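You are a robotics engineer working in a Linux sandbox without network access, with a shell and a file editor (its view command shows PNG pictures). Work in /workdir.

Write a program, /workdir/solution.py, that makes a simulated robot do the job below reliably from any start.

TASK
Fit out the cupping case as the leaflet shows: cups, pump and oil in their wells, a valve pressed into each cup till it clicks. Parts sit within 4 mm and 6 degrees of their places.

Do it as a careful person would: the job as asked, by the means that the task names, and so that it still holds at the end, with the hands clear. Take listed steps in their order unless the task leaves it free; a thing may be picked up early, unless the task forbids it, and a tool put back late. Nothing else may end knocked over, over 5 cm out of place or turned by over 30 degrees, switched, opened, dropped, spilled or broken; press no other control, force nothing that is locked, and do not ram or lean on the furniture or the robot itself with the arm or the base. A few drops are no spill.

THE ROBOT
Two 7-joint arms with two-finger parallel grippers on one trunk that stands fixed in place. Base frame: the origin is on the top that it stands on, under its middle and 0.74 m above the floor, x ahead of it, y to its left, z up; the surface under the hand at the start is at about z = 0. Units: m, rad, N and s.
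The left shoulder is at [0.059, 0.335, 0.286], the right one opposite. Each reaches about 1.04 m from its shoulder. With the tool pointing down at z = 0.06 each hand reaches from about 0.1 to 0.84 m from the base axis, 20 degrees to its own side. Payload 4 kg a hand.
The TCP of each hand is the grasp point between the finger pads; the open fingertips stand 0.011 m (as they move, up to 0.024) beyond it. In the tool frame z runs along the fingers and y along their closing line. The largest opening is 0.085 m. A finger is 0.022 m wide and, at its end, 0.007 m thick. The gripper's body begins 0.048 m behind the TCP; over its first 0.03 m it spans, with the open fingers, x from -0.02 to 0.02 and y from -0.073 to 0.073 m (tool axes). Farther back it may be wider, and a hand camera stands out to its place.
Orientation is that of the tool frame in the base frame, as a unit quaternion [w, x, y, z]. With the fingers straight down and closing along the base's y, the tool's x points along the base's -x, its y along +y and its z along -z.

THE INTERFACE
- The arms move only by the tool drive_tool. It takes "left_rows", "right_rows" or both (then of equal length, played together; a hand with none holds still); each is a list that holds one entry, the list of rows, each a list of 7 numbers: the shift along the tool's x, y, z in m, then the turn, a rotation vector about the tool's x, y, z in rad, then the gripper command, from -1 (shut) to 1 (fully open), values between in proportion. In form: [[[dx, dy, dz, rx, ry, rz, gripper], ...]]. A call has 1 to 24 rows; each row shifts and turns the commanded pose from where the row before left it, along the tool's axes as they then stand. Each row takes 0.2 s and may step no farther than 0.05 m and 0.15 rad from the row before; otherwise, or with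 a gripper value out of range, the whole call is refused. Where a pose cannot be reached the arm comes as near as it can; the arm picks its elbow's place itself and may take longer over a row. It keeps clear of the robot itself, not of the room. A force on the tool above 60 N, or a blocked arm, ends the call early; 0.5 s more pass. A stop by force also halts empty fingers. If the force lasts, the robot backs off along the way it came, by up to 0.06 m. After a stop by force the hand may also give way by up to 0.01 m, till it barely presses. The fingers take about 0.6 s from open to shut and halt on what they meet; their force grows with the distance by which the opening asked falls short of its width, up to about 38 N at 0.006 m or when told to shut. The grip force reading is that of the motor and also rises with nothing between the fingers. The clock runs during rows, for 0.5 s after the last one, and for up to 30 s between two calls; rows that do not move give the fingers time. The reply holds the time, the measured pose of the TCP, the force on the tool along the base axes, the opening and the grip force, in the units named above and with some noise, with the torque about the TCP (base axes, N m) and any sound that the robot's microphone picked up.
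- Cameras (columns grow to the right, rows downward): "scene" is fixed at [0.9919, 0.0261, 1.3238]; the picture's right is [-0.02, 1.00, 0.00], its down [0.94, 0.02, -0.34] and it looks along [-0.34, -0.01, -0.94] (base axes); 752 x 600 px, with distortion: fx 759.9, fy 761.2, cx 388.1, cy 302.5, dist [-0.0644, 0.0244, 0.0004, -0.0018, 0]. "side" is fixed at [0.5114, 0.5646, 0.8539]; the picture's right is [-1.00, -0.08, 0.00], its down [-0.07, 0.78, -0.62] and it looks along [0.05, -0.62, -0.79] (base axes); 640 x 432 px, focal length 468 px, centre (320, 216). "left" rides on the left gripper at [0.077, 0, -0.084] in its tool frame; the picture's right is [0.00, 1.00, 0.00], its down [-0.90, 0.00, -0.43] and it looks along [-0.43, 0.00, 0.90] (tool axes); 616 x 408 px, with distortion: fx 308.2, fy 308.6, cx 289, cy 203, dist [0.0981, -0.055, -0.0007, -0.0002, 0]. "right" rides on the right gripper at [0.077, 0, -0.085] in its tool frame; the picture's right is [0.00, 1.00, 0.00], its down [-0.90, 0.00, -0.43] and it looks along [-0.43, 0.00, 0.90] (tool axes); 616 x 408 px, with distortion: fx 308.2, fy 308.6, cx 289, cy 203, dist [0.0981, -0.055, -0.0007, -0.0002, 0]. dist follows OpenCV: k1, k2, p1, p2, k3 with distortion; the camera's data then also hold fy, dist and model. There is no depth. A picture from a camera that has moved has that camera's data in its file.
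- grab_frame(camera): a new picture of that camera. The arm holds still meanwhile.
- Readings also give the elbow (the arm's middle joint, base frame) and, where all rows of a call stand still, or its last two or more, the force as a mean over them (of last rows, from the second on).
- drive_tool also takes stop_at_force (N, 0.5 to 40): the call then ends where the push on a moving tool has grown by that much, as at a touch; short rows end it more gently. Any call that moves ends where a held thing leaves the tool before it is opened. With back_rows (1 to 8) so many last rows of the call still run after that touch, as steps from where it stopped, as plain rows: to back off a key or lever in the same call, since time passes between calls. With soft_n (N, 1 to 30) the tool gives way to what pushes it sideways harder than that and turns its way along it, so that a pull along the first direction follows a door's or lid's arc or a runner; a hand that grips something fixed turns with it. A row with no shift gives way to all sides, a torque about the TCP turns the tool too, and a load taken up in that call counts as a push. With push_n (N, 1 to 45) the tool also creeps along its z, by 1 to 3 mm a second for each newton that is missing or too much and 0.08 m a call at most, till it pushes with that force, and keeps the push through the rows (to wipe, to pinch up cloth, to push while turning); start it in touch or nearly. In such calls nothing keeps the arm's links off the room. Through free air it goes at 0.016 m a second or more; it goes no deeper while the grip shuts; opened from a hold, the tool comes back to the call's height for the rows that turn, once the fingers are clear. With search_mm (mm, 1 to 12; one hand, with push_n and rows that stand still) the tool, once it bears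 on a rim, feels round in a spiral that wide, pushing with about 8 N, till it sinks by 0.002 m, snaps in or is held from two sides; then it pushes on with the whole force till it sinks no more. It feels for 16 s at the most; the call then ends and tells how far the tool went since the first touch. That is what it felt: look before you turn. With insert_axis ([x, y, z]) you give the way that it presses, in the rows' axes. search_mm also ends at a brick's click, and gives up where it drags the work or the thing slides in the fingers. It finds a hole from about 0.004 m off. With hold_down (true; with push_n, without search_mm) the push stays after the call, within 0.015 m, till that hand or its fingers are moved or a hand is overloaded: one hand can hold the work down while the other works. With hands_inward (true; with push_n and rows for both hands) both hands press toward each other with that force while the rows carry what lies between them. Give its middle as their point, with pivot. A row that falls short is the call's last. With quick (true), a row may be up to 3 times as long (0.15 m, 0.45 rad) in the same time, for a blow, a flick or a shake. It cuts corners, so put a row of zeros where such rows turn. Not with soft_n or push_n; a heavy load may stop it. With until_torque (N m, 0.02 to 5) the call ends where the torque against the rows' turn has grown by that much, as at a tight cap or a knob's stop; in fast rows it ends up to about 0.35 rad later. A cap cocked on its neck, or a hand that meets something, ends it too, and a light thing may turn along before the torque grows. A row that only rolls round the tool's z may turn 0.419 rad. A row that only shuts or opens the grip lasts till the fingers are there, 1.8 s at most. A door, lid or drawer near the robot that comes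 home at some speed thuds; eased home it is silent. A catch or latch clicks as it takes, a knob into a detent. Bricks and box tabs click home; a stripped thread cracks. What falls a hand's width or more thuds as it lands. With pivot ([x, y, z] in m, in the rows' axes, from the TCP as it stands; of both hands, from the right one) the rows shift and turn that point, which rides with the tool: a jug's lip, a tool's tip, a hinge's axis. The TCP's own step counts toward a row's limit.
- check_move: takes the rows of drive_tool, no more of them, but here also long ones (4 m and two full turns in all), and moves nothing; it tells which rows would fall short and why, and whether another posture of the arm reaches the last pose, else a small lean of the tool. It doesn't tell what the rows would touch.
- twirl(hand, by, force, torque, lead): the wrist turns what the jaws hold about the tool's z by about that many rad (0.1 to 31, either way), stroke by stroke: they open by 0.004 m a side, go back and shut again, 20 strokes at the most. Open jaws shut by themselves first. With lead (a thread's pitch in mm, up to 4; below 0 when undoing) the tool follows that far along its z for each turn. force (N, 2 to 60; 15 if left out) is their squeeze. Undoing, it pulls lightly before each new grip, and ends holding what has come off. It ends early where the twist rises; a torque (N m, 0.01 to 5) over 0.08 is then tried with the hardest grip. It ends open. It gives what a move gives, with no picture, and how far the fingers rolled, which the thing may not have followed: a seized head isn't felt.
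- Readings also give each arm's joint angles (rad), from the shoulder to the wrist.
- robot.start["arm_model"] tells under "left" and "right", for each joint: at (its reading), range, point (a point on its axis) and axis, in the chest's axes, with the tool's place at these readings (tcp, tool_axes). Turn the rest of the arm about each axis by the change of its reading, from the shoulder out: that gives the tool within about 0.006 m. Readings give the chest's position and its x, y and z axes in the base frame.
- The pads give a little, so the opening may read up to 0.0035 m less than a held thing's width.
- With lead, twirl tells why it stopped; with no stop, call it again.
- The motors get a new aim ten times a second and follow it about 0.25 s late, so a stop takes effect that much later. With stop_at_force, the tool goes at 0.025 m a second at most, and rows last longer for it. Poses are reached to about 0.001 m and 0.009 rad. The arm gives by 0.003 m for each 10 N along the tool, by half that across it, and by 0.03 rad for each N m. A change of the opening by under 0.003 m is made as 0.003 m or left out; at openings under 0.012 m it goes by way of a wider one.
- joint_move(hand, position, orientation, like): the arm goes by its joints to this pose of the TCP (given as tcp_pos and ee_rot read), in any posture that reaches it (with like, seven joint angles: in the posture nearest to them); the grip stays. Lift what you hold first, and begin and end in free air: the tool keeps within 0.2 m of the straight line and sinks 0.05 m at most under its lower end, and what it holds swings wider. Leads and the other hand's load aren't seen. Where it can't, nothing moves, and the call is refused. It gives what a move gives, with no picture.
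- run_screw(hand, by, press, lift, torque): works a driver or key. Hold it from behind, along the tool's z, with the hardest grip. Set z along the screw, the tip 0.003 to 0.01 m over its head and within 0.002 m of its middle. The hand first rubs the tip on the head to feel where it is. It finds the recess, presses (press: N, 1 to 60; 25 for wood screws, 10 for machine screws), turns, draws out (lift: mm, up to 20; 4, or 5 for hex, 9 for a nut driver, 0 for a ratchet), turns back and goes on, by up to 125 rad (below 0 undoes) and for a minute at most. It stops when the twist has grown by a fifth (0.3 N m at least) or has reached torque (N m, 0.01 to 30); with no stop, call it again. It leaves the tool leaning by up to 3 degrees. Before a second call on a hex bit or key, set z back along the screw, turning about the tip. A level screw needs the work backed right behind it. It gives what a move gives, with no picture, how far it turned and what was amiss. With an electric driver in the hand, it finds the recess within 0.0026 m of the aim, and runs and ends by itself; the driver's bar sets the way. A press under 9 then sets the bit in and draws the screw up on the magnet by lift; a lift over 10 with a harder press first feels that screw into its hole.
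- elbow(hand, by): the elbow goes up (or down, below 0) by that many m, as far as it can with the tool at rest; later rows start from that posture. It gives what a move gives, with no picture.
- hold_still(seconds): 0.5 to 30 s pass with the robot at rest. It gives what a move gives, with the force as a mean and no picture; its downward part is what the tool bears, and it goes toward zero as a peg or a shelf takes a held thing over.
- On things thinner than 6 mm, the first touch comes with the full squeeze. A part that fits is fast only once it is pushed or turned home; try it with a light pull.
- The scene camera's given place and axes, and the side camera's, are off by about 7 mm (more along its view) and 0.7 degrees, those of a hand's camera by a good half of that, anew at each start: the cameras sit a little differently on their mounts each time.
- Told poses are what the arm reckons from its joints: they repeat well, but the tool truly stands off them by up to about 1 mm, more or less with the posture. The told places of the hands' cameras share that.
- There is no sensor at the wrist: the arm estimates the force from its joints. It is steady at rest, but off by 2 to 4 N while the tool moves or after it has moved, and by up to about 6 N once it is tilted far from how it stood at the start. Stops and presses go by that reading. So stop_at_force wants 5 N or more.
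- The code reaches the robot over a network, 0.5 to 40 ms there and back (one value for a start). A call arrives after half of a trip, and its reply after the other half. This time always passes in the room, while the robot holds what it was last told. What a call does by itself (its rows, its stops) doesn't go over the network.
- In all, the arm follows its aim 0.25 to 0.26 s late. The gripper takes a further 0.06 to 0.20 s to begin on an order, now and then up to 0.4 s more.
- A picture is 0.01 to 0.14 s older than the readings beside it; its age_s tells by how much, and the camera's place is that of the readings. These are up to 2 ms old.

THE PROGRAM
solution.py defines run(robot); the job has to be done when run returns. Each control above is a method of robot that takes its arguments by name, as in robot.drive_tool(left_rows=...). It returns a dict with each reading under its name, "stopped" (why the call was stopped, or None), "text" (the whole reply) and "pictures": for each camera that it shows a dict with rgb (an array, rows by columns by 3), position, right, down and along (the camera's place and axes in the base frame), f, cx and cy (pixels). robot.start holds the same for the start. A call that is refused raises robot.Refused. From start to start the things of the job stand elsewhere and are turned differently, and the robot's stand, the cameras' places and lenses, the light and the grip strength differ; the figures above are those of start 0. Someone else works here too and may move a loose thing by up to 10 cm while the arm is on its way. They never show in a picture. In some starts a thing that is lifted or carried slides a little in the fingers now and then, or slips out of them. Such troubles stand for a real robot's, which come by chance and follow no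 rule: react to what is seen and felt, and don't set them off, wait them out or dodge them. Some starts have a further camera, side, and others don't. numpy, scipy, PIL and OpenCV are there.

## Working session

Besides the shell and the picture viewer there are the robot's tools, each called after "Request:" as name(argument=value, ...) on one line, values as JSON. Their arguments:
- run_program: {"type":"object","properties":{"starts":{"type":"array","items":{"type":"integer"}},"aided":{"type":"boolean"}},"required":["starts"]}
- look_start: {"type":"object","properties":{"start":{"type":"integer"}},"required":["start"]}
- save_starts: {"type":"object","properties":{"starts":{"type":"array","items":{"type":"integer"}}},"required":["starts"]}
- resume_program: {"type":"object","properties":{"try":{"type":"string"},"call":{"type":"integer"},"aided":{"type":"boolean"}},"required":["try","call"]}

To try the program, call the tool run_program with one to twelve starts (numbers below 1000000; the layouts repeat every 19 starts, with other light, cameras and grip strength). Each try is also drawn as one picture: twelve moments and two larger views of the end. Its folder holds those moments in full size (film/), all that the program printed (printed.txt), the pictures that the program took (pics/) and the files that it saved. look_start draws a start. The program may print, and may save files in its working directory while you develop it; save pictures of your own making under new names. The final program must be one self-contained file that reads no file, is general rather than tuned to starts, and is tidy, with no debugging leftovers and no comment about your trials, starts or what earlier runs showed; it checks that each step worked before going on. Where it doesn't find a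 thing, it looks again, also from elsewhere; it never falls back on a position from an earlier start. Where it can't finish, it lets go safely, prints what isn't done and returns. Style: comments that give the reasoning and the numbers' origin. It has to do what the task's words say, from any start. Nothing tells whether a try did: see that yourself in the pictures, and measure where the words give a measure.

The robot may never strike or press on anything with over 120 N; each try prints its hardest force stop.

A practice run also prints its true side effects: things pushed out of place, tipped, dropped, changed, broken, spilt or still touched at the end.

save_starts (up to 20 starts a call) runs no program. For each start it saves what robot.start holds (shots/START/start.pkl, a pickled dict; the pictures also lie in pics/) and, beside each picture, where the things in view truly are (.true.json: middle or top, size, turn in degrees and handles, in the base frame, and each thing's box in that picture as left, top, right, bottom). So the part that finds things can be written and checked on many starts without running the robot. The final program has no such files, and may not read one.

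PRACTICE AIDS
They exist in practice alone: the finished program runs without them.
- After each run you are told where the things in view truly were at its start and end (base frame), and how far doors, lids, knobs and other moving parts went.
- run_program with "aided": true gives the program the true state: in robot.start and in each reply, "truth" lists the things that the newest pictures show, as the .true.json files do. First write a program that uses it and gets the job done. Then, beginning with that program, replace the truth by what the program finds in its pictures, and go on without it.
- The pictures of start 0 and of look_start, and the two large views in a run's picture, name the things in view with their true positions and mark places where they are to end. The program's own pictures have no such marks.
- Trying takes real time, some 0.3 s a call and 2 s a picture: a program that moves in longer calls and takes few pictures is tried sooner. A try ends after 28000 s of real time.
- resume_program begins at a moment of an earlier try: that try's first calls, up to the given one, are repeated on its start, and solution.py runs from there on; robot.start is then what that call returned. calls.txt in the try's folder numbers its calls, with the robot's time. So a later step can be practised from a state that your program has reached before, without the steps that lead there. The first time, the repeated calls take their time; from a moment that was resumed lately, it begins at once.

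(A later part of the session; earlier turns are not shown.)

```bash
cd /workdir && cat src/70_job.py
```

```text
# ----------------------------------------------------------------------------------------------
# The job
# ----------------------------------------------------------------------------------------------

class Job:
    # Where to aim on each further go at a well or a neck, along the tool's x and y: about one
    # play's width to each side. Along x the held part's place is known least well.
    NUDGES = 0.0013 * np.array([(0, 0, 0), (0, 0, 0), (1, 0, 0), (-1, 0, 0), (0, 1, 0), (0, -1, 0), (2, 0, 0), (-2, 0, 0)])

    def __init__(self, robot):
        self.robot = robot
        self.arms = [Arm(robot, "right"), Arm(robot, "left")]
        self.room = Room(self.arms)
        self.busy = None                # the one arm that is away from its rest
        self.scene_mount = np.zeros(6)
        self.sweeps = 6                 # how often the whole table may still be searched
        self.grip = None                # how the part in hand is held
        self.origin = None              # the pose at which it was taken
        self.gripped = None             # that Part in the tool's frame, as the fingers closed on it

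    # ---- Looking ----

    def use(self, arm):
        if self.busy not in (None, arm) and not self.go(self.busy, self.busy.rest()):
            raise Trouble(f"the {self.busy.name} arm finds no way to its rest")
        self.busy = arm

    def go(self, arm, stance, *beyond):
        """Move to a stance, unless there is no way to it and on to those beyond; tell which."""
        self.use(arm)
        if arm.load is None and arm.asked < arm.WIDEST:
            arm.grip(arm.WIDEST)
        way = self.room.route(arm, stance)
        if way is None or not arm.can_follow(way + list(beyond)):
            note("barred", arm.name, stance.pos, stance.heading - arm.azimuth(stance.pos), stance.pitch, way is None)
            return False
        arm.move(*way)
        return True

    def scene(self):
        self.use(None)
        return View(self.robot.grab_frame(camera="scene")["pictures"]["scene"], mount=self.scene_mount)

    def look_at(self, point, height, twist=0.0, arms=None):
        """A hand's view of a point, or None. The nearer arm looks, or the one that is out already."""
        for arm in arms or sorted(self.arms, key=lambda arm: apart(arm.shoulder, point) - 0.2 * (arm is self.busy)):
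            for _ in range(4):
                stance = self.room.vantage(arm, point, height, twist)
                if stance is None:
                    break
                if self.go(arm, stance):
                    return arm.look()
                arm.barred.append(stance)
        return None

    def sweep(self):
        """Views of the table: the scene camera's, then the hands' from above everything."""
        yield self.scene()
        self.sweeps -= 1
        for arm in self.arms if self.sweeps >= 0 else []:
            for reach, azimuth in ((0.35, 0.2), (0.35, -0.5), (0.35, -1.2), (0.55, -0.8), (0.55, -0.3), (0.55, 0.2)):
                azimuth *= arm.side
                if self.go(arm, Stance(arm.shoulder + reach * level(azimuth), azimuth).at_height(HIGH)):
                    yield arm.look()

    def locate(self, find, name, *views):
        """The best that a finder makes of these views, or of more if they leave some doubt."""
        pose, best = None, -1.0
        for view in filter(None, itertools.chain(views, self.sweep())):
            pose, best = max((pose, best), find(view), key=lambda result: result[1])
            note("locate", name, best, pose.pos)
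            if best > 0.6:
                break
        if best < 0.5:
            raise Trouble(f"the {name} is not to be seen")
        return pose

    def prepare(self):
        """Find the case, the leaflet and the parts. The empty case serves as the pattern on which
        each camera is set right."""
        room = self.room
        for arm in self.arms:
            arm.unfold()
        scene = self.scene()
        room.case = from_afar = self.locate(find_case, "case", scene)

        def align_scene():
            if apart(room.case.pos, from_afar.pos) < 0.04:   # else it was moved meanwhile
                self.scene_mount[:3] = room.case.pos - from_afar.pos
                scene.remount(self.scene_mount)

        for arm in self.arms[::-1]:
            for _ in range(3):
                views = [self.look_at(room.case.pos, HIGH, arms=[arm])]
                room.case = self.locate(find_case, "case", views[0])
                if room.leaflet is None:
                    align_scene()
                    room.leaflet = self.locate(find_leaflet, "leaflet", scene, views[0])
                if leaflet_gaps(room.leaflet, room.case.apply([seat.pose.pos for seat in SEATS])).min() < 0.01:
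                    raise Trouble("the leaflet stands over the case")
                for height, twist, aside in ((0.2, -1.6, 0.06), (0.13, -0.5, -0.06), (0.2, 0.5, 0.06), (0.15, 1.6, -0.06)):
                    views.append(self.look_at(room.case.apply((aside, 0, 0)), height, twist, [arm]))
                mount, case, share = calibrate(list(filter(None, views)), room.case)
                if share > 0.7:
                    arm.mount, room.case = mount, case
                    break
            else:
                raise Trouble(f"the {arm.name} camera's pictures of the case don't agree")
        align_scene()
        room.update(scene)

    def seek(self, kind):
        """Look until a loose part of this kind is known. From afar one cup can pass for another,
        so the others are looked at first."""
        room = self.room

        def views():
            yield self.scene()
            for part in [part for part in room.loose if part.kind in CUPS and kind in CUPS]:
                yield self.look_at(part.pose.pos, 0.16)
            yield from self.sweep()

        more = filter(None, views())
        while not any(part.kind is kind for part in room.loose):
            view = next(more, None)
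            if view is None:
                raise Trouble(f"no {kind.name} is to be seen")
            note("SEEK", kind.name)
            room.update(view)

    def refind_case(self, arm):
        """Look for the case from above, in case it has been moved."""
        room = self.room
        view = self.look_at(room.case.pos, HIGH, arms=[arm])
        if view:
            view = view.without(Part(arm.load.kind, arm.pose @ arm.load.pose).bodies())
            case, sure = find_case(view)
            if sure > 0.4:
                room.case = fit_case(view, case, [Part(seat.kind, case @ seat.pose) for seat in room.placed]) or room.case

    # ---- Taking ----

    def approach(self, seat):
        """Bring an arm over a part for this seat, and see that the part is still there."""
        room, kind, looks = self.room, seat.kind, 0
        while looks < 6:
            self.seek(kind)
            part = choose_part(room, self.arms, seat)
            grip, stance = choose_grip(room, self.arms, self.busy, part, seat)
            if grip and not self.go(grip.arm, stance.at_height(LOOK_HEIGHT), stance):
                grip.arm.barred.append(stance)
                looks += 0.1
                continue
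            tag("look")
            # If no grip suits, what stands in the way may have been seen amiss from afar.
            view = grip.arm.look() if grip else self.look_at(part.pose.pos, 0.16)
            looks += 1
            if not room.on_case(part.pose):     # update() doesn't search the case
                room.loose.remove(part)
            if view:
                room.update(view)
            for seen in room.loose if grip else []:
                if seen.kind is kind and apart(seen.pose.pos, part.pose.pos) < 0.02 and seen.pose.axis @ part.pose.axis > 0.97:
                    stance = grip.best(room, seen.pose, room.parts(), False, grip.arm.stance.heading)[1]
                    if stance and grip.arm.can_follow([stance.at_height(LOOK_HEIGHT), stance]):
                        return seen, grip, stance, view
                    grip.arm.barred += [stance] if stance else []
            note("again after look", grip is not None)
        raise Trouble(f"the {kind.name} can't be got at")

    def take(self, seat):
        room, kind = self.room, seat.kind
        part, grip, stance, first = self.approach(seat)
        arm, on_case = grip.arm, room.on_case(part.pose)
        room.loose.remove(part)     # if this fails, the next look tells where it is

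        def measure(*views):
            pose = fit_part([room.past(view, part) for view in views], part, "seated" if on_case else "loose")
            if pose is None or apart(pose.pos, part.pose.pos) > 0.005:
                raise Trouble(f"the {kind.name} is no longer under the hand")
            part.pose = pose
            return grip.stance(pose, stance.heading)

        note("grip", arm.name, grip.pitch, grip.load.pose.pos, "twist", stance.heading - arm.azimuth(stance.pos))
        arm.grip(2 * (kind.radius + grip.ROOM))
        above = stance.shifted(((kind.radius if part.pose.lying else kind.top) - kind.tips + 0.012) * UP)
        arm.move(above.at_height(max(LOOK_HEIGHT, above.pos[2])), above)
        tag("above")
        if arm.feel(measure(first, arm.look())):
            raise Trouble(f"the fingers met something on their way down to the {kind.name}")
        tag("around")
        arm.move(measure(first, arm.look()))
        arm.grip(kind.width - kind.squeeze)
        grip.load.pose.pos = arm.pose.local(part.pose.pos) * (1, 0, 1)  # the fingers centre it
        arm.load = grip.load
        self.grip, self.origin, self.gripped = grip, part.pose, Part(kind, arm.load.pose)
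        note("gripped", arm.opening, arm.grip_force)
        if not arm.holding():
            raise Trouble(f"the fingers did not close on the {kind.name}")
        if kind in CUPS and abs(part.pose.pos[2] - TRAY_TOP) < 0.002:
            room.spots.append(np.array([*part.pose.pos[:2], TRAY_TOP]))
        arm.move(arm.stance.shifted(0.03 * UP), step=0.015)
        tag("lifted")
        self.check_hold(arm.look(), on_case)

    def check_hold(self, view, over_case, strict=True):
        """Measure how the part lies in the fingers. A valve is pushed by the fingertips, which set it
        along the tool, so of one that is held well only the tip counts."""
        load = self.grip.load
        pose, slide = fit_held(view, self.gripped, "held" if over_case else "loose")
        firm = slide < load.kind.slack
        load.pose = Pose(pose.pos, self.gripped.pose.rot) if firm and load.kind is VALVE else pose
        if strict and not firm:
            raise Trouble(f"the {load.kind.name} has slid in the fingers")

    # ---- Setting down ----

    def hover(self, goal, height):
        """Bring the held part over a goal; tell whether there was a way."""
        room, arm = self.room, self.grip.arm
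        for _ in range(25):
            stance = self.grip.best(room, goal, room.parts(), True, arm.stance.heading)[1]
            if stance is None:
                break
            if self.go(arm, stance.shifted(height * UP), stance):
                return True
            arm.barred.append(stance)
        return False

    def line_up(self, seat, height):
        """Hover over a seat and measure the part and the seat in one picture, so that errors of
        the camera and of the arm cancel. Gives the stance at which the part is home."""
        room, arm, kind = self.room, self.grip.arm, seat.kind
        for _ in range(3):
            expected = room.case @ seat.pose
            beside = room.case @ Pose((0, -0.032, 0)) @ seat.pose    # the pump would hide its slot
            if not (kind is PUMP and self.hover(beside, height) or self.hover(expected, height)):
                raise Trouble(f"the {kind.name}'s place is out of reach")
            tag("over")
            view = arm.look()
            self.check_hold(view, True)
            held, goal = Part(kind, arm.pose @ arm.load.pose), None
            if kind is VALVE:
                cup = room.in_case(SEATS[SEATS.index(seat) - len(CUP_WELLS)])
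                foot = fit_part([room.past(view, cup, held)], cup, "seated")
                goal = foot and Pose(foot.apply((0, 0, cup.kind.top - STEM)))
            else:
                case = fit_case(view, room.case, room.parts() + [held])
                if case:
                    room.case, goal = case, case @ seat.pose
            if goal is None:
                note("CASE LOST")
                self.refind_case(arm)
            elif apart(goal.pos, expected.pos) < 0.006:
                return self.grip.stance(goal, arm.stance.heading)
        raise Trouble(f"the {kind.name}'s place is not to be seen")

    def lower(self, arm, target, ground=FOAM_TOP):
        """Lower the held part till it bears, or till the fingertips reach the ground beside it, as
        they do when the pump is half way down its slot. Tell whether it got that far."""
        lowest = ground + finger_tip(arm.opening) + 0.001
        touched = arm.feel(target.at_height(max(target.pos[2] - 0.0015, lowest)), 0.003)
        note("lowered", touched, (arm.pose.pos - target.pos) * 1e3, arm.force)
        return arm.pose.pos[2] < max(target.pos[2], lowest) + 0.003

    def press(self, arm, target):
        """Push a valve down its cup's neck; tell whether it clicked.

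        The arm gives 0.7 mm for each newton, and outward by 0.3 of that, so the aim leads it
        inward; it also yields to side forces. The click comes at 10 to 30 N and may leave the
        valve askew; a push of 30 N with the fingertips on its shoulder then sets it straight.
        """
        arm.sounds.clear()
        idle, inward, yielded = arm.force, -level(arm.azimuth(target.pos)), np.zeros(3)
        touch = None
        for depth in np.arange(-0.005, 0.046, 0.005):
            give = max(0.0, arm.pose.pos[2] - arm.stance.pos[2]) + 0.003 * (depth > -0.004)
            arm.follow([target.shifted(-depth * UP + 0.3 * give * inward + yielded)], 0.0025)
            push, height = arm.force - idle, arm.pose.pos[2] - target.pos[2]
            note("  press %.1f F%s" % (height * 1e3, push.round(0)), arm.sounds, _vinfo(arm))
            if touch is None and push[2] > 2.5:
                touch = push[2], height
            # A stem in the neck sinks by at least 0.15 mm a newton, one on the rim not at all.
            on_rim = touch and push[2] > touch[0] + 11 and touch[1] - height < 0.0007
            if push[2] > 30 if arm.sounds else push[2] > 46 or on_rim:
                break
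            yielded += 0.0003 * push * (1, 1, 0)
        arm.follow([Stance(arm.pose.pos, target.heading, target.pitch).shifted(0.001 * UP)], 0.008)
        return bool(arm.sounds)

    def let_go(self, arm):
        """Open the fingers just clear of the part and rise."""
        if arm.load:
            arm.grip(max(arm.opening, 2 * arm.load.kind.radius) + 2 * Grip.EASE)
            arm.load = None
        arm.move(arm.stance.at_height(max(LOOK_HEIGHT, min(arm.stance.pos[2] + 0.03, HIGH))), step=0.02)
        arm.grip(arm.WIDEST)

    def set_down(self, pose):
        """Leave the held part at a free place; tell whether there was a way to it."""
        arm, on_case = self.grip.arm, self.room.on_case(pose)
        if not self.hover(pose, 0.025):
            return False
        tag("relay")
        self.check_hold(arm.look(), on_case, strict=False)
        target = self.grip.stance(pose, arm.stance.heading)
        arm.move(target.shifted(0.012 * UP))
        self.lower(arm, target, FOAM_TOP if on_case else 0.0)
        self.room.loose.append(Part(arm.load.kind, pose))
        self.let_go(arm)
        return True

    def put(self, seat):
        arm, kind = self.grip.arm, seat.kind
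        rim = STEM if kind is VALVE else FOAM_TOP - WELL_FLOOR
        for nudge in self.NUDGES:
            target = self.line_up(seat, rim + 0.012)
            target = target.shifted(target.pose.rot @ nudge)
            arm.move(target.shifted((rim + 0.003) * UP))
            if (self.press if kind is VALVE else self.lower)(arm, target):
                self.let_go(arm)
                self.room.placed.append(seat)
                tag("placed")
                return self.inspect([seat], arm.look())
            note("NOT IN")
            arm.move(target.shifted((rim + 0.012) * UP), step=0.01)
        raise Trouble(f"the {kind.name} does not go home")

    # ---- Checking and recovering ----

    def inspect(self, seats, *views):
        """Count these seats as empty again unless one of several views shows the part in its place.
        A part that is seen close by counts as loose."""
        room, seen = self.room, {}
        middle = np.mean([seat.pose.pos for seat in seats], 0)
        more = (self.look_at(room.case.apply(middle), height, twist) for height, twist in ((0.2, 0.0), (0.16, 1.2), (0.16, -1.2)))
        for view in filter(None, itertools.chain(views, more)):
            room.case = fit_case(view, room.case, room.parts()) or room.case
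            note_placed(room, seats[0])
            for seat in list(seats):
                part = room.in_case(seat)
                pose = fit_part([room.past(view, part)], part, "seated")
                note("inspect", part.kind.name, pose and (pose.pos - part.pose.pos) * 1e3)
                # The fit is good to about 2 mm; a pump with one end on the foam lies 4 mm high.
                if pose and apart(pose.pos, part.pose.pos) < 0.0035 and pose.pos[2] < part.pose.pos[2] + 0.0025:
                    seats = [other for other in seats if other is not seat]
                elif pose:
                    seen[seat] = Part(seat.kind, pose)
            if not seats:
                return
            note("DOUBT", [SEATS.index(seat) for seat in seats])
        room.placed = [seat for seat in room.placed if seat not in seats]
        room.loose += [seen[seat] for seat in seats if seat in seen and seat.kind is not VALVE]

    def recover(self):
        """Get the hand empty and clear, and see how things stand now. A part that is still held goes
        back where it was taken, a valve rather to a flat spot than into its narrow hole."""
        arm = self.busy
        if arm is None:
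            return
        tag("trouble")
        if arm.load and arm.holding():
            spots = self.room.free_spots(arm.load.kind, self.origin)
            try:
                arm.move(arm.stance.shifted(0.015 * UP))
                if not any(map(self.set_down, spots + [self.origin] if arm.load.kind is VALVE else [self.origin] + spots)):
                    arm.feel(arm.stance.at_height(0.03))
            except Trouble as trouble:
                note("PUT BACK FAILED", trouble)
                if arm.load and arm.holding():
                    arm.feel(arm.stance.at_height(0.03))
        self.let_go(arm)
        self.room.update(arm.look())

    def fill(self, seat):
        for _ in range(8):
            try:
                note("==", SEATS.index(seat), seat.kind.name)
                self.take(seat)
                if not self.grip.relay:
                    self.put(seat)
                elif not self.set_down(self.grip.relay):
                    raise Trouble("the free spot is out of reach")
                if seat in self.room.placed:
                    return
            except Trouble as trouble:
                note("TROUBLE", trouble)
                print(f"Retrying: {trouble}.")
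                self.recover()
        raise Trouble(f"a {seat.kind.name} could not be brought to its place")

    def run(self):
        self.prepare()
        for _ in range(3):
            for seat in SEATS:
                if seat not in self.room.placed:
                    self.fill(seat)
            tag("audit")
            self.inspect(SEATS[len(CUP_WELLS):])    # a valve in its place vouches for its cup
            if len(self.room.placed) == len(SEATS):
                return

    def withdraw(self):
        """Leave the hands open and away from everything."""
        if self.busy and self.busy.stance.pos[2] < LOOK_HEIGHT:
            self.let_go(self.busy)
        self.use(None)


def run(robot):
    job = Job(robot)
    for step in (job.run, job.withdraw):
        try:
            step()
        except (Trouble, robot.Refused) as trouble:
            print(f"Stopped: {trouble}.")
    missing = [seat.kind.name for seat in SEATS if seat not in job.room.placed]
    print("Not in place: " + ", ".join(missing) if missing else "The case is fitted out.")
```

```bash
cd /workdir && cat src/00_head.py src/10_geom.py src/30_things.py src/60_plan.py
```

```text
"""Fit out the cupping case."""
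import copy
import itertools

import cv2
import numpy as np
from scipy.optimize import linear_sum_assignment
from scipy.spatial.transform import Rotation

# ----------------------------------------------------------------------------------------------
# Geometry
# ----------------------------------------------------------------------------------------------

UP = np.array([0.0, 0.0, 1.0])


def unit(vectors):
    return vectors / (np.linalg.norm(vectors, axis=-1, keepdims=True) + 1e-12)


def wrap(angle):
    return (angle + np.pi) % (2 * np.pi) - np.pi


def turn(rotvec):
    return cv2.Rodrigues(np.asarray(rotvec, float))[0]


def level(heading):
    """The level unit vector at this angle from the base's x."""
    return np.array([np.cos(heading), np.sin(heading), 0.0])


def bearing(vector):
    return np.arctan2(vector[1], vector[0])


def apart(a, b):
    """Distance in plan."""
    return float(np.hypot(a[0] - b[0], a[1] - b[1]))


def grid(*axes):
    return np.stack(np.meshgrid(*axes, indexing="ij"), -1).reshape(-1, len(axes))


class Pose:
    """A place and an orientation."""

    def __init__(self, pos, rot=np.eye(3)):
        self.pos, self.rot = np.array(pos, float), rot

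    @staticmethod
    def flat(x, y, yaw):
        return Pose((x, y, 0.0), turn(yaw * UP))

    @staticmethod
    def along(pos, axis):
        """A pose for a turned part, whose roll about its axis doesn't matter."""
        side = unit(np.cross((0.0, 1.0, 0.0) if abs(axis[2]) > 0.7 else UP, axis))
        return Pose(pos, np.column_stack([side, np.cross(axis, side), axis]))

    @property
    def axis(self):
        return self.rot[:, 2]

    @property
    def lying(self):
        return abs(self.rot[2, 2]) < 0.5

    def apply(self, points):
        return np.asarray(points) @ self.rot.T + self.pos

    def local(self, points):
        return (np.asarray(points) - self.pos) @ self.rot

    def inverse(self):
        return Pose(-self.pos @ self.rot, self.rot.T)

    def __matmul__(self, other):
        return Pose(self.apply(other.pos), self.rot @ other.rot)


def finger_tip(opening):
    """How far the fingertips stand beyond the TCP. They swing on 57 mm links, which gives the
    stated 11 mm when open and 24 mm when shut."""
    return -0.0329 + np.sqrt(0.0572 ** 2 - (min(opening, 0.085) / 2 - 0.0058) ** 2)
# ----------------------------------------------------------------------------------------------
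# The things of the job. All sizes are in metres and were measured on the things themselves.
# ----------------------------------------------------------------------------------------------

class Kind:
    """A sort of part. Each is a turned shape: convex pieces along its z, each given by the colour
    measure in which it stands out and by the (height, radius) points of its side."""

    def __init__(self, name, shape, squeeze, tips, slack, width=None):
        self.name = name
        self.colours = [colour for colour, _ in shape]
        self.pieces = [np.vstack([circle((0, 0, z), r, 48)[0] for z, r in side]) for _, side in shape]
        corners = np.array([point for _, side in shape for point in side])
        self.top, self.radius = corners.max(0)
        heights = np.linspace(corners[0, 0], self.top, 40)
        self.profile = heights, np.interp(heights, *corners.T)
        self.width = width or 2 * self.radius   # where it is held
        self.squeeze = squeeze  # by how much less than its width the fingers are told to open
        self.tips = tips        # height of the fingertips over its foot (the pump's: its axis)
        self.slack = slack      # how far it may slide in the fingers and still be held well


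NECK, BORE = 0.0085, 0.0043  # outer and inner radius of a cup's neck


def cup_shape(radius):
    dome = [(0.031 + 0.0183 * np.sin(a), 0.0087 + (radius - 0.0087) * np.cos(a))
            for a in np.linspace(0, np.pi / 2, 8)]
    return [(25 * CYAN, [(0.0, radius)] + dome), (25 * CYAN, [(0.0495, NECK), (0.058, NECK)])]


VALVE_SHAPE = [(4 * YELLOW, [(0.007, 0.0072), (0.0188, 0.0072)]),                   # head; below it the stem
               (4 * YELLOW, [(0.021, 0.0044), (0.0258, 0.0044)])]                   # knob
OIL_SHAPE = [(ANY, [(0.0, 0.013), (0.002, 0.015), (0.046, 0.015)]),                 # label
             (6 * RED, [(0.046, 0.015), (0.0517, 0.015), (0.057, 0.009)]),       # shoulder
             (-4 * LIGHT, [(0.060, 0.0093), (0.0747, 0.0093)])]                     # cap
PUMP_SHAPE = [(ANY, [(-0.0742, 0.009), (-0.057, 0.009)]),                           # nozzle
              (8 * GREEN, [(-0.057, 0.0107), (-0.055, 0.0127), (0.044, 0.0127), (0.046, 0.0107)]),
              (ANY, [(0.0595, 0.0127), (0.0737, 0.0127)])]                          # knob

# A cup is up to 4 % out of round; 2 mm more than that squeezes it with about 20 N. Wells are
# 11.4 mm deep, so fingertips 17 mm over a part's foot stay clear of the foam. A valve is held by
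# its knob with the full grip, the fingertips just over its shoulder, so that they can push on that.
# The fingertips reach 8 mm past the pump's widest line, which is 5 mm short of the tray.
LARGE = Kind("large cup", cup_shape(0.026), 0.0042, 0.017, 0.007)
MEDIUM = Kind("medium cup", cup_shape(0.0215), 0.0037, 0.017, 0.007)
SMALL = Kind("small cup", cup_shape(0.017), 0.0033, 0.017, 0.007)
VALVE = Kind("valve", VALVE_SHAPE, 0.009, 0.0195, 0.003, width=0.009)
OIL = Kind("oil", OIL_SHAPE, 0.004, 0.022, 0.007)
PUMP = Kind("pump", PUMP_SHAPE, 0.005, -0.008, 0.007, width=0.026)
CUPS = (LARGE, MEDIUM, SMALL)

TRAY_TOP, TRAY_RIM = 0.004, 0.012
RACK_TOP = 0.005    # where a valve's foot stands in its rack
CHOCKS = -0.027, 0.023  # beyond these places on its axis the pump lies between chocks as high as the rim

# The case in its own frame: x runs from the large wells toward the lettering.
CASE_HALF = np.array([0.145, 0.110])
CASE_TOP, FOAM_TOP, WELL_FLOOR = 0.022, 0.0204, 0.009
PLAY = 0.0012       # between a part and the wall of its well
CUP_WELLS = [(kind, x, y) for kind, x in zip(CUPS, (-0.094, -0.016, 0.056)) for y in (0.066, -0.008)]
OIL_WELL = (OIL, 0.112, 0.029)
SLOT, SLOT_HALF = np.array([-0.025, -0.074]), np.array([0.0765, 0.0142])
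SPARE = np.array([0.105, -0.062, FOAM_TOP])     # plain foam, where the lettering is
STEM = 0.007        # a valve is home when its stem is this far down the cup's neck

# The leaflet is a board that leans back at 60 degrees on a stand; x points out of its face.
LEAFLET_HALF, LEAFLET_TOP, LEAFLET_RUN = np.array([0.0965, 0.21]), 0.265, 0.153

# Points whose convex hulls are the case and the leaflet.
CASE_BODY = grid(*(np.linspace(-1, 1, 9) * half for half in CASE_HALF + 0.002), (0.0, CASE_TOP))
LEAFLET_BODY = np.array([(x + up * (LEAFLET_HALF[0] - LEAFLET_RUN - x), y, up * LEAFLET_TOP) for x, y, up in grid(
    (-LEAFLET_HALF[0], LEAFLET_HALF[0]), np.linspace(-1, 1, 15) * LEAFLET_HALF[1], np.linspace(0, 1, 12))])


class Part:
    """A part and where it is: the pose of its foot (the pump's: of its middle, z to the knob)."""

    def __init__(self, kind, pose):
        self.kind, self.pose = kind, pose

    def bodies(self):
        return [self.pose.apply(points) for points in self.kind.pieces]

    def gaps(self, points):
        """Distances of points from the part; below zero inside it."""
        local = self.pose.local(points)
        z, r = local[:, 2], np.hypot(local[:, 0], local[:, 1])
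        heights, radii = self.kind.profile
        beside = np.maximum(r[:, None] - radii, 0)
        inside = r < np.interp(z, heights, radii, left=0, right=0)
        return np.where(inside, -0.001, np.sqrt(((z[:, None] - heights) ** 2 + beside ** 2).min(1)))


def corner_gap(*excess):
    """Distance from a block, from how far a point lies beyond each of its faces."""
    excess = np.array(excess)
    return np.linalg.norm(np.maximum(excess, 0), axis=0) + np.minimum(excess.max(0), 0)


def case_gaps(case, points):
    local = case.local(points)
    return corner_gap(*(np.abs(local[:, :2]) - CASE_HALF).T, local[:, 2] - CASE_TOP)


def leaflet_gaps(leaflet, points):
    """Distances from the wedge that the leaflet and its stand fill."""
    x, y, z = leaflet.local(points).T
    face = unit(np.array([LEAFLET_TOP, LEAFLET_RUN]))
    section = np.maximum.reduce([(x - LEAFLET_HALF[0]) * face[0] + z * face[1],
                                 -x - LEAFLET_HALF[0], z - LEAFLET_TOP])
    return corner_gap(section, np.abs(y) - LEAFLET_HALF[1])


# The places in the leaflet's order, in the case's frame: cups from large to small, the valves,
# the oil, and last the pump with its nozzle toward the large cups.
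SEATS = ([Part(kind, Pose((x, y, WELL_FLOOR))) for kind, x, y in CUP_WELLS]
         + [Part(VALVE, Pose((x, y, WELL_FLOOR + kind.top - STEM))) for kind, x, y in CUP_WELLS]
         + [Part(OIL, Pose((*OIL_WELL[1:], WELL_FLOOR))),
            Part(PUMP, Pose.along((*SLOT, WELL_FLOOR + PUMP.width / 2), level(0.0)))])
# ----------------------------------------------------------------------------------------------
# Choosing how to hold a part and which way to carry it
# ----------------------------------------------------------------------------------------------

# Heights of the TCP at which the fingertips clear the tallest part, a valve on its cup, and at
# which they clear the leaflet.
LOOK_HEIGHT, HIGH = 0.125, 0.32


class Room:
    """What the hands have to keep clear of."""

    def __init__(self, arms):
        self.case = self.leaflet = None
        self.loose = []     # Parts that are yet to be seated, in the base frame
        self.spots = []     # places on a tray from which cups were taken, so known to be flat
        self.placed = []    # the seats that are filled
        # The posts under the two shoulders and the one under the robot's middle.
        self.posts = [arm.shoulder for arm in arms] + [np.array([0.0, 0.0, 1.0])]

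    def in_case(self, seat):
        return Part(seat.kind, self.case @ seat.pose)

    def on_case(self, pose):
        return (np.abs(self.case.local(pose.pos)[:2]) < CASE_HALF).all()

    def parts(self):
        return self.loose + [self.in_case(seat) for seat in self.placed]

    def free_spots(self, kind, near):
        """Poses at which a part can be left for a while, turned like the pose that they should be near."""
        spots = sorted(self.spots, key=lambda spot: apart(spot, near.pos))
        spots += [] if kind is PUMP else [self.case.apply(SPARE)]   # the pump would roll off
        return [Pose(spot + kind.radius * UP * near.lying, near.rot) for spot in spots
                if all(other.gaps(spot[None] + 0.01 * UP)[0] > kind.radius + 0.01 for other in self.parts())]

    def past(self, view, part, *more):
        """A view without the pixels in which other parts may hide this one. Cups are seen through."""
        return view.without(body for other in self.parts() + list(more) for body in other.bodies()
                            if other.kind not in CUPS and np.linalg.norm(other.pose.pos - part.pose.pos) > 0.008)

    def update(self, view):
        """Take the loose parts from a view, and keep those that it could not have shown."""
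        posts = [np.vstack([circle((*post[:2], z), 0.052, 12)[0] for z in np.linspace(0, min(post[2], 0.3), 7)])
                 for post in self.posts]
        view = view.without([self.case.apply(CASE_BODY), self.leaflet.apply(LEAFLET_BODY), *posts]
                            + [body for seat in self.placed for body in self.in_case(seat).bodies()])
        found = find_parts(view)
        view = view.without(body for part in found for body in part.bodies())
        hidden = [part for part in self.loose if view.sees(np.vstack(part.bodies())).mean() < 0.9
                  and all(apart(other.pose.pos, part.pose.pos) > other.kind.radius + part.kind.radius - 0.006
                          + 0.015 * (other.kind is part.kind) for other in found)]
        self.loose = found + hidden

    def clearance(self, points, parts, with_case=True):
        """The least distance of these points from anything. The leaflet's place is known less
        well than the rest, so it gets 1 cm more room."""
        low = points[points[:, 2] < 0.13]
        gaps = [leaflet_gaps(self.leaflet, points).min() - 0.01 if self.leaflet else 0.05]
        gaps += [corner_gap(np.hypot(*(points - post)[:, :2].T) - 0.046, points[:, 2] - post[2] - 0.05).min()
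                 for post in self.posts if apart(post, points[0]) < 0.3]
        if len(low):
            gaps += [part.gaps(low).min() for part in parts if apart(part.pose.pos, low[0]) < 0.22]
            if with_case:
                gaps.append(case_gaps(self.case, low).min())
        return min(gaps)

    def route(self, arm, goal):
        """Stances that lead round the shoulder to the goal, no higher than it takes to be clear.
        The arm may also stretch or draw in early or late, to get round a post."""
        start = arm.stance
        body = hand_points(max(arm.opening, arm.asked))
        if arm.load:
            body = np.vstack([body, np.vstack(arm.load.bodies())[::4], arm.load.pose.pos])
        first, last = (np.array([apart(s.pos, arm.shoulder), arm.azimuth(s.pos), s.pos[2], s.heading, s.pitch])
                       for s in (start, goal))
        share = np.linspace(0, 1, int(max(apart(start.pos, goal.pos) / 0.025, abs(last - first)[3:].max() / 0.13)) + 2)
        parts = self.parts()
        for floor, stretch in itertools.product(np.arange(min(first[2], last[2]), 0.385, 0.01),
                                                (share, share ** 3, 1 - (1 - share) ** 3)):
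            way = [Stance(arm.shoulder + radius * level(azimuth), heading, pitch).at_height(max(z, floor))
                   for radius, azimuth, z, heading, pitch in first + np.c_[stretch, share, share, share, share] * (last - first)]
            if all(self.clearance(stance.pose.apply(body), parts) > 0.01 for stance in way):
                return way + [goal]
        return None

    def vantage(self, arm, point, height, twist=0.0):
        """A stance from which the arm's camera looks at a point, as nearly over it as can be."""
        body, parts = hand_points(arm.WIDEST), self.parts()
        shifts = grid(*[np.linspace(-0.18, 0.18, 13)] * 2, [0.0])
        for shift in shifts[np.argsort(np.linalg.norm(shifts, axis=1))]:
            stance = Stance(point + shift, arm.azimuth(point + shift) + twist).at_height(height)
            if arm.strain(stance) < 0.8 and (height >= HIGH or self.clearance(stance.pose.apply(body), parts) > 0.02):
                return stance
        return None


class Grip:
    """A way for an arm to hold a part."""
    ROOM = 0.007    # between each open finger and the part
    EASE = 0.003    # by how much each finger lets go

    def __init__(self, arm, part, pitch, tips, along=0.0, flipped=False):
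        """The fingertips end at a height (tips) over the part's pose; on a lying part, some way
        along its axis and with the camera to either end. Pitched, their low corner keeps that height
        and the part is taken nearer to it, so that the pads cover as much of it."""
        stance = Stance(part.pose.pos, bearing(part.pose.axis) + np.pi * flipped, pitch)
        toward_low = min(0.005, 0.012 * abs(pitch))
        on_tips = np.array([-np.sign(pitch) * toward_low, 0.0, finger_tip(part.kind.width)])
        height = tips + (0.011 - toward_low) * abs(np.sin(pitch))
        stance = stance.shifted(height * UP + along * part.pose.axis - stance.pose.rot @ on_tips)
        self.arm, self.kind, self.pitch = arm, part.kind, pitch
        self.load = Part(part.kind, stance.pose.inverse() @ part.pose)  # in the tool's frame
        self.relay = None   # where to leave the part, if this grip can't seat it

    def stance(self, pose, heading):
        """The tool's stance when the part is at this pose. Round a standing part it may have any
        heading; a lying one sets the heading but for whole turns."""
        x, y, z = self.load.pose.axis
        if pose.lying:
            stance = Stance(pose.pos, heading + wrap(bearing(pose.axis) + np.arctan2(y, x) - heading), np.arctan(z / x))
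        else:
            stance = Stance(pose.pos, heading, np.arctan2(x, -z))
        return stance.shifted(-stance.pose.rot @ self.load.pose.pos)

    def best(self, room, pose, parts, placing, usual=None):
        """The cheapest stance round a part at this pose, and its cost."""
        body = hand_points(2 * (self.kind.radius + (self.EASE if placing else self.ROOM)))
        wide = body if placing else hand_points(self.arm.WIDEST)
        parts = [part for part in parts if apart(part.pose.pos, pose.pos) > 0.008]  # not a valve's own cup
        options = []
        for twist in [0.0] if pose.lying else np.linspace(-2.4, 2.4, 25):
            stance = self.stance(pose, self.arm.azimuth(pose.pos) + twist)
            strain = max(self.arm.strain(stance), self.arm.strain(stance.at_height(LOOK_HEIGHT)))
            options.append((strain + (0 if usual is None else 0.1 * abs(stance.heading - usual)), stance))
        least, chosen = np.inf, None
        for cost, stance in sorted(options, key=lambda option: option[0]):
            if cost >= least:
                break
            gap = min(room.clearance(stance.pose.apply(body), parts, with_case=not room.on_case(pose)),
                      room.clearance(stance.at_height(LOOK_HEIGHT).pose.apply(wide), []) - 0.011,
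                      stance.pose.apply(HAND_BODY)[:, 2].min() - CASE_TOP)
            cost += 4 * max(0, 1 - gap / 0.014) ** 2 if gap > 0.001 else np.inf
            if cost < least:
                least, chosen = cost, stance
        return least, chosen


def grips(room, arm, part):
    """The ways for an arm to hold a part, each with its cost."""
    kind = part.kind
    if kind is not PUMP:
        return [(3 * abs(pitch), Grip(arm, part, pitch, kind.tips))
                for pitch in (0.0, 0.12, 0.24, 0.36, -0.12, -0.24, -0.36, -0.46)]
    ways = []
    for along, pitch, flipped in itertools.product((0.0, 0.008, -0.012, 0.022, -0.024, 0.034, -0.036),
                                                   (0.0, 0.13, -0.13), (False, True)):
        # Fingers are 11 mm wide to each side, and keep 3 mm from the chocks or stay above them.
        ground = FOAM_TOP if room.on_case(part.pose) else 0.0 if CHOCKS[0] + 0.014 <= along <= CHOCKS[1] - 0.014 else TRAY_RIM
        tips = max(kind.tips, ground + 0.001 - part.pose.pos[2])
        ways.append((5 * abs(pitch) + 20 * abs(along) + 400 * (tips - kind.tips), Grip(arm, part, pitch, tips, along, flipped)))
    return ways


def choose_grip(room, arms, busy, part, seat):
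    """The grip that best suits both taking the part and seating it, and the stance for taking it.
    If none suits both, it is one for bringing the part to a free spot, to be taken anew there.
    A valve is pressed only with upright fingers. Changing arms costs a little, so that one arm
    does a run of parts."""
    others = [other for other in room.parts() if other is not part]
    goal = room.case @ seat.pose
    ways = sorted(((cost + 0.5 * (arm is not busy), grip) for arm in arms for cost, grip in grips(room, arm, part)),
                  key=lambda way: way[0])
    for relay in [None] + room.free_spots(part.kind, goal):
        least, chosen = np.inf, None
        for cost, grip in ways:
            if cost < least and (relay or part.kind is not VALVE or grip.pitch == 0):
                taking, stance = grip.best(room, part.pose, others, False)
                if cost + taking < least:
                    cost += taking + grip.best(room, relay or goal, others, True)[0]
                    if cost < least:
                        least, chosen, grip.relay = cost, (grip, stance), relay
        if chosen:
            return chosen
    return None, None


def choose_part(room, arms, seat):
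    """The loose part for a seat. Parts and seats of a kind are paired so that each pair lies
    within one arm's easy reach."""
    def strain(arm, pos):
        return arm.strain(Stance(pos, arm.azimuth(pos)).at_height(0.1))

    parts = [part for part in room.loose if part.kind is seat.kind]
    later = [other for other in SEATS[SEATS.index(seat):] if other.kind is seat.kind and other not in room.placed]
    costs = [[min(9, *(strain(arm, part.pose.pos) + strain(arm, room.in_case(other).pose.pos) for arm in arms))
              for part in parts] for other in later[:len(parts)]]
    return parts[linear_sum_assignment(costs)[1][0]]
```

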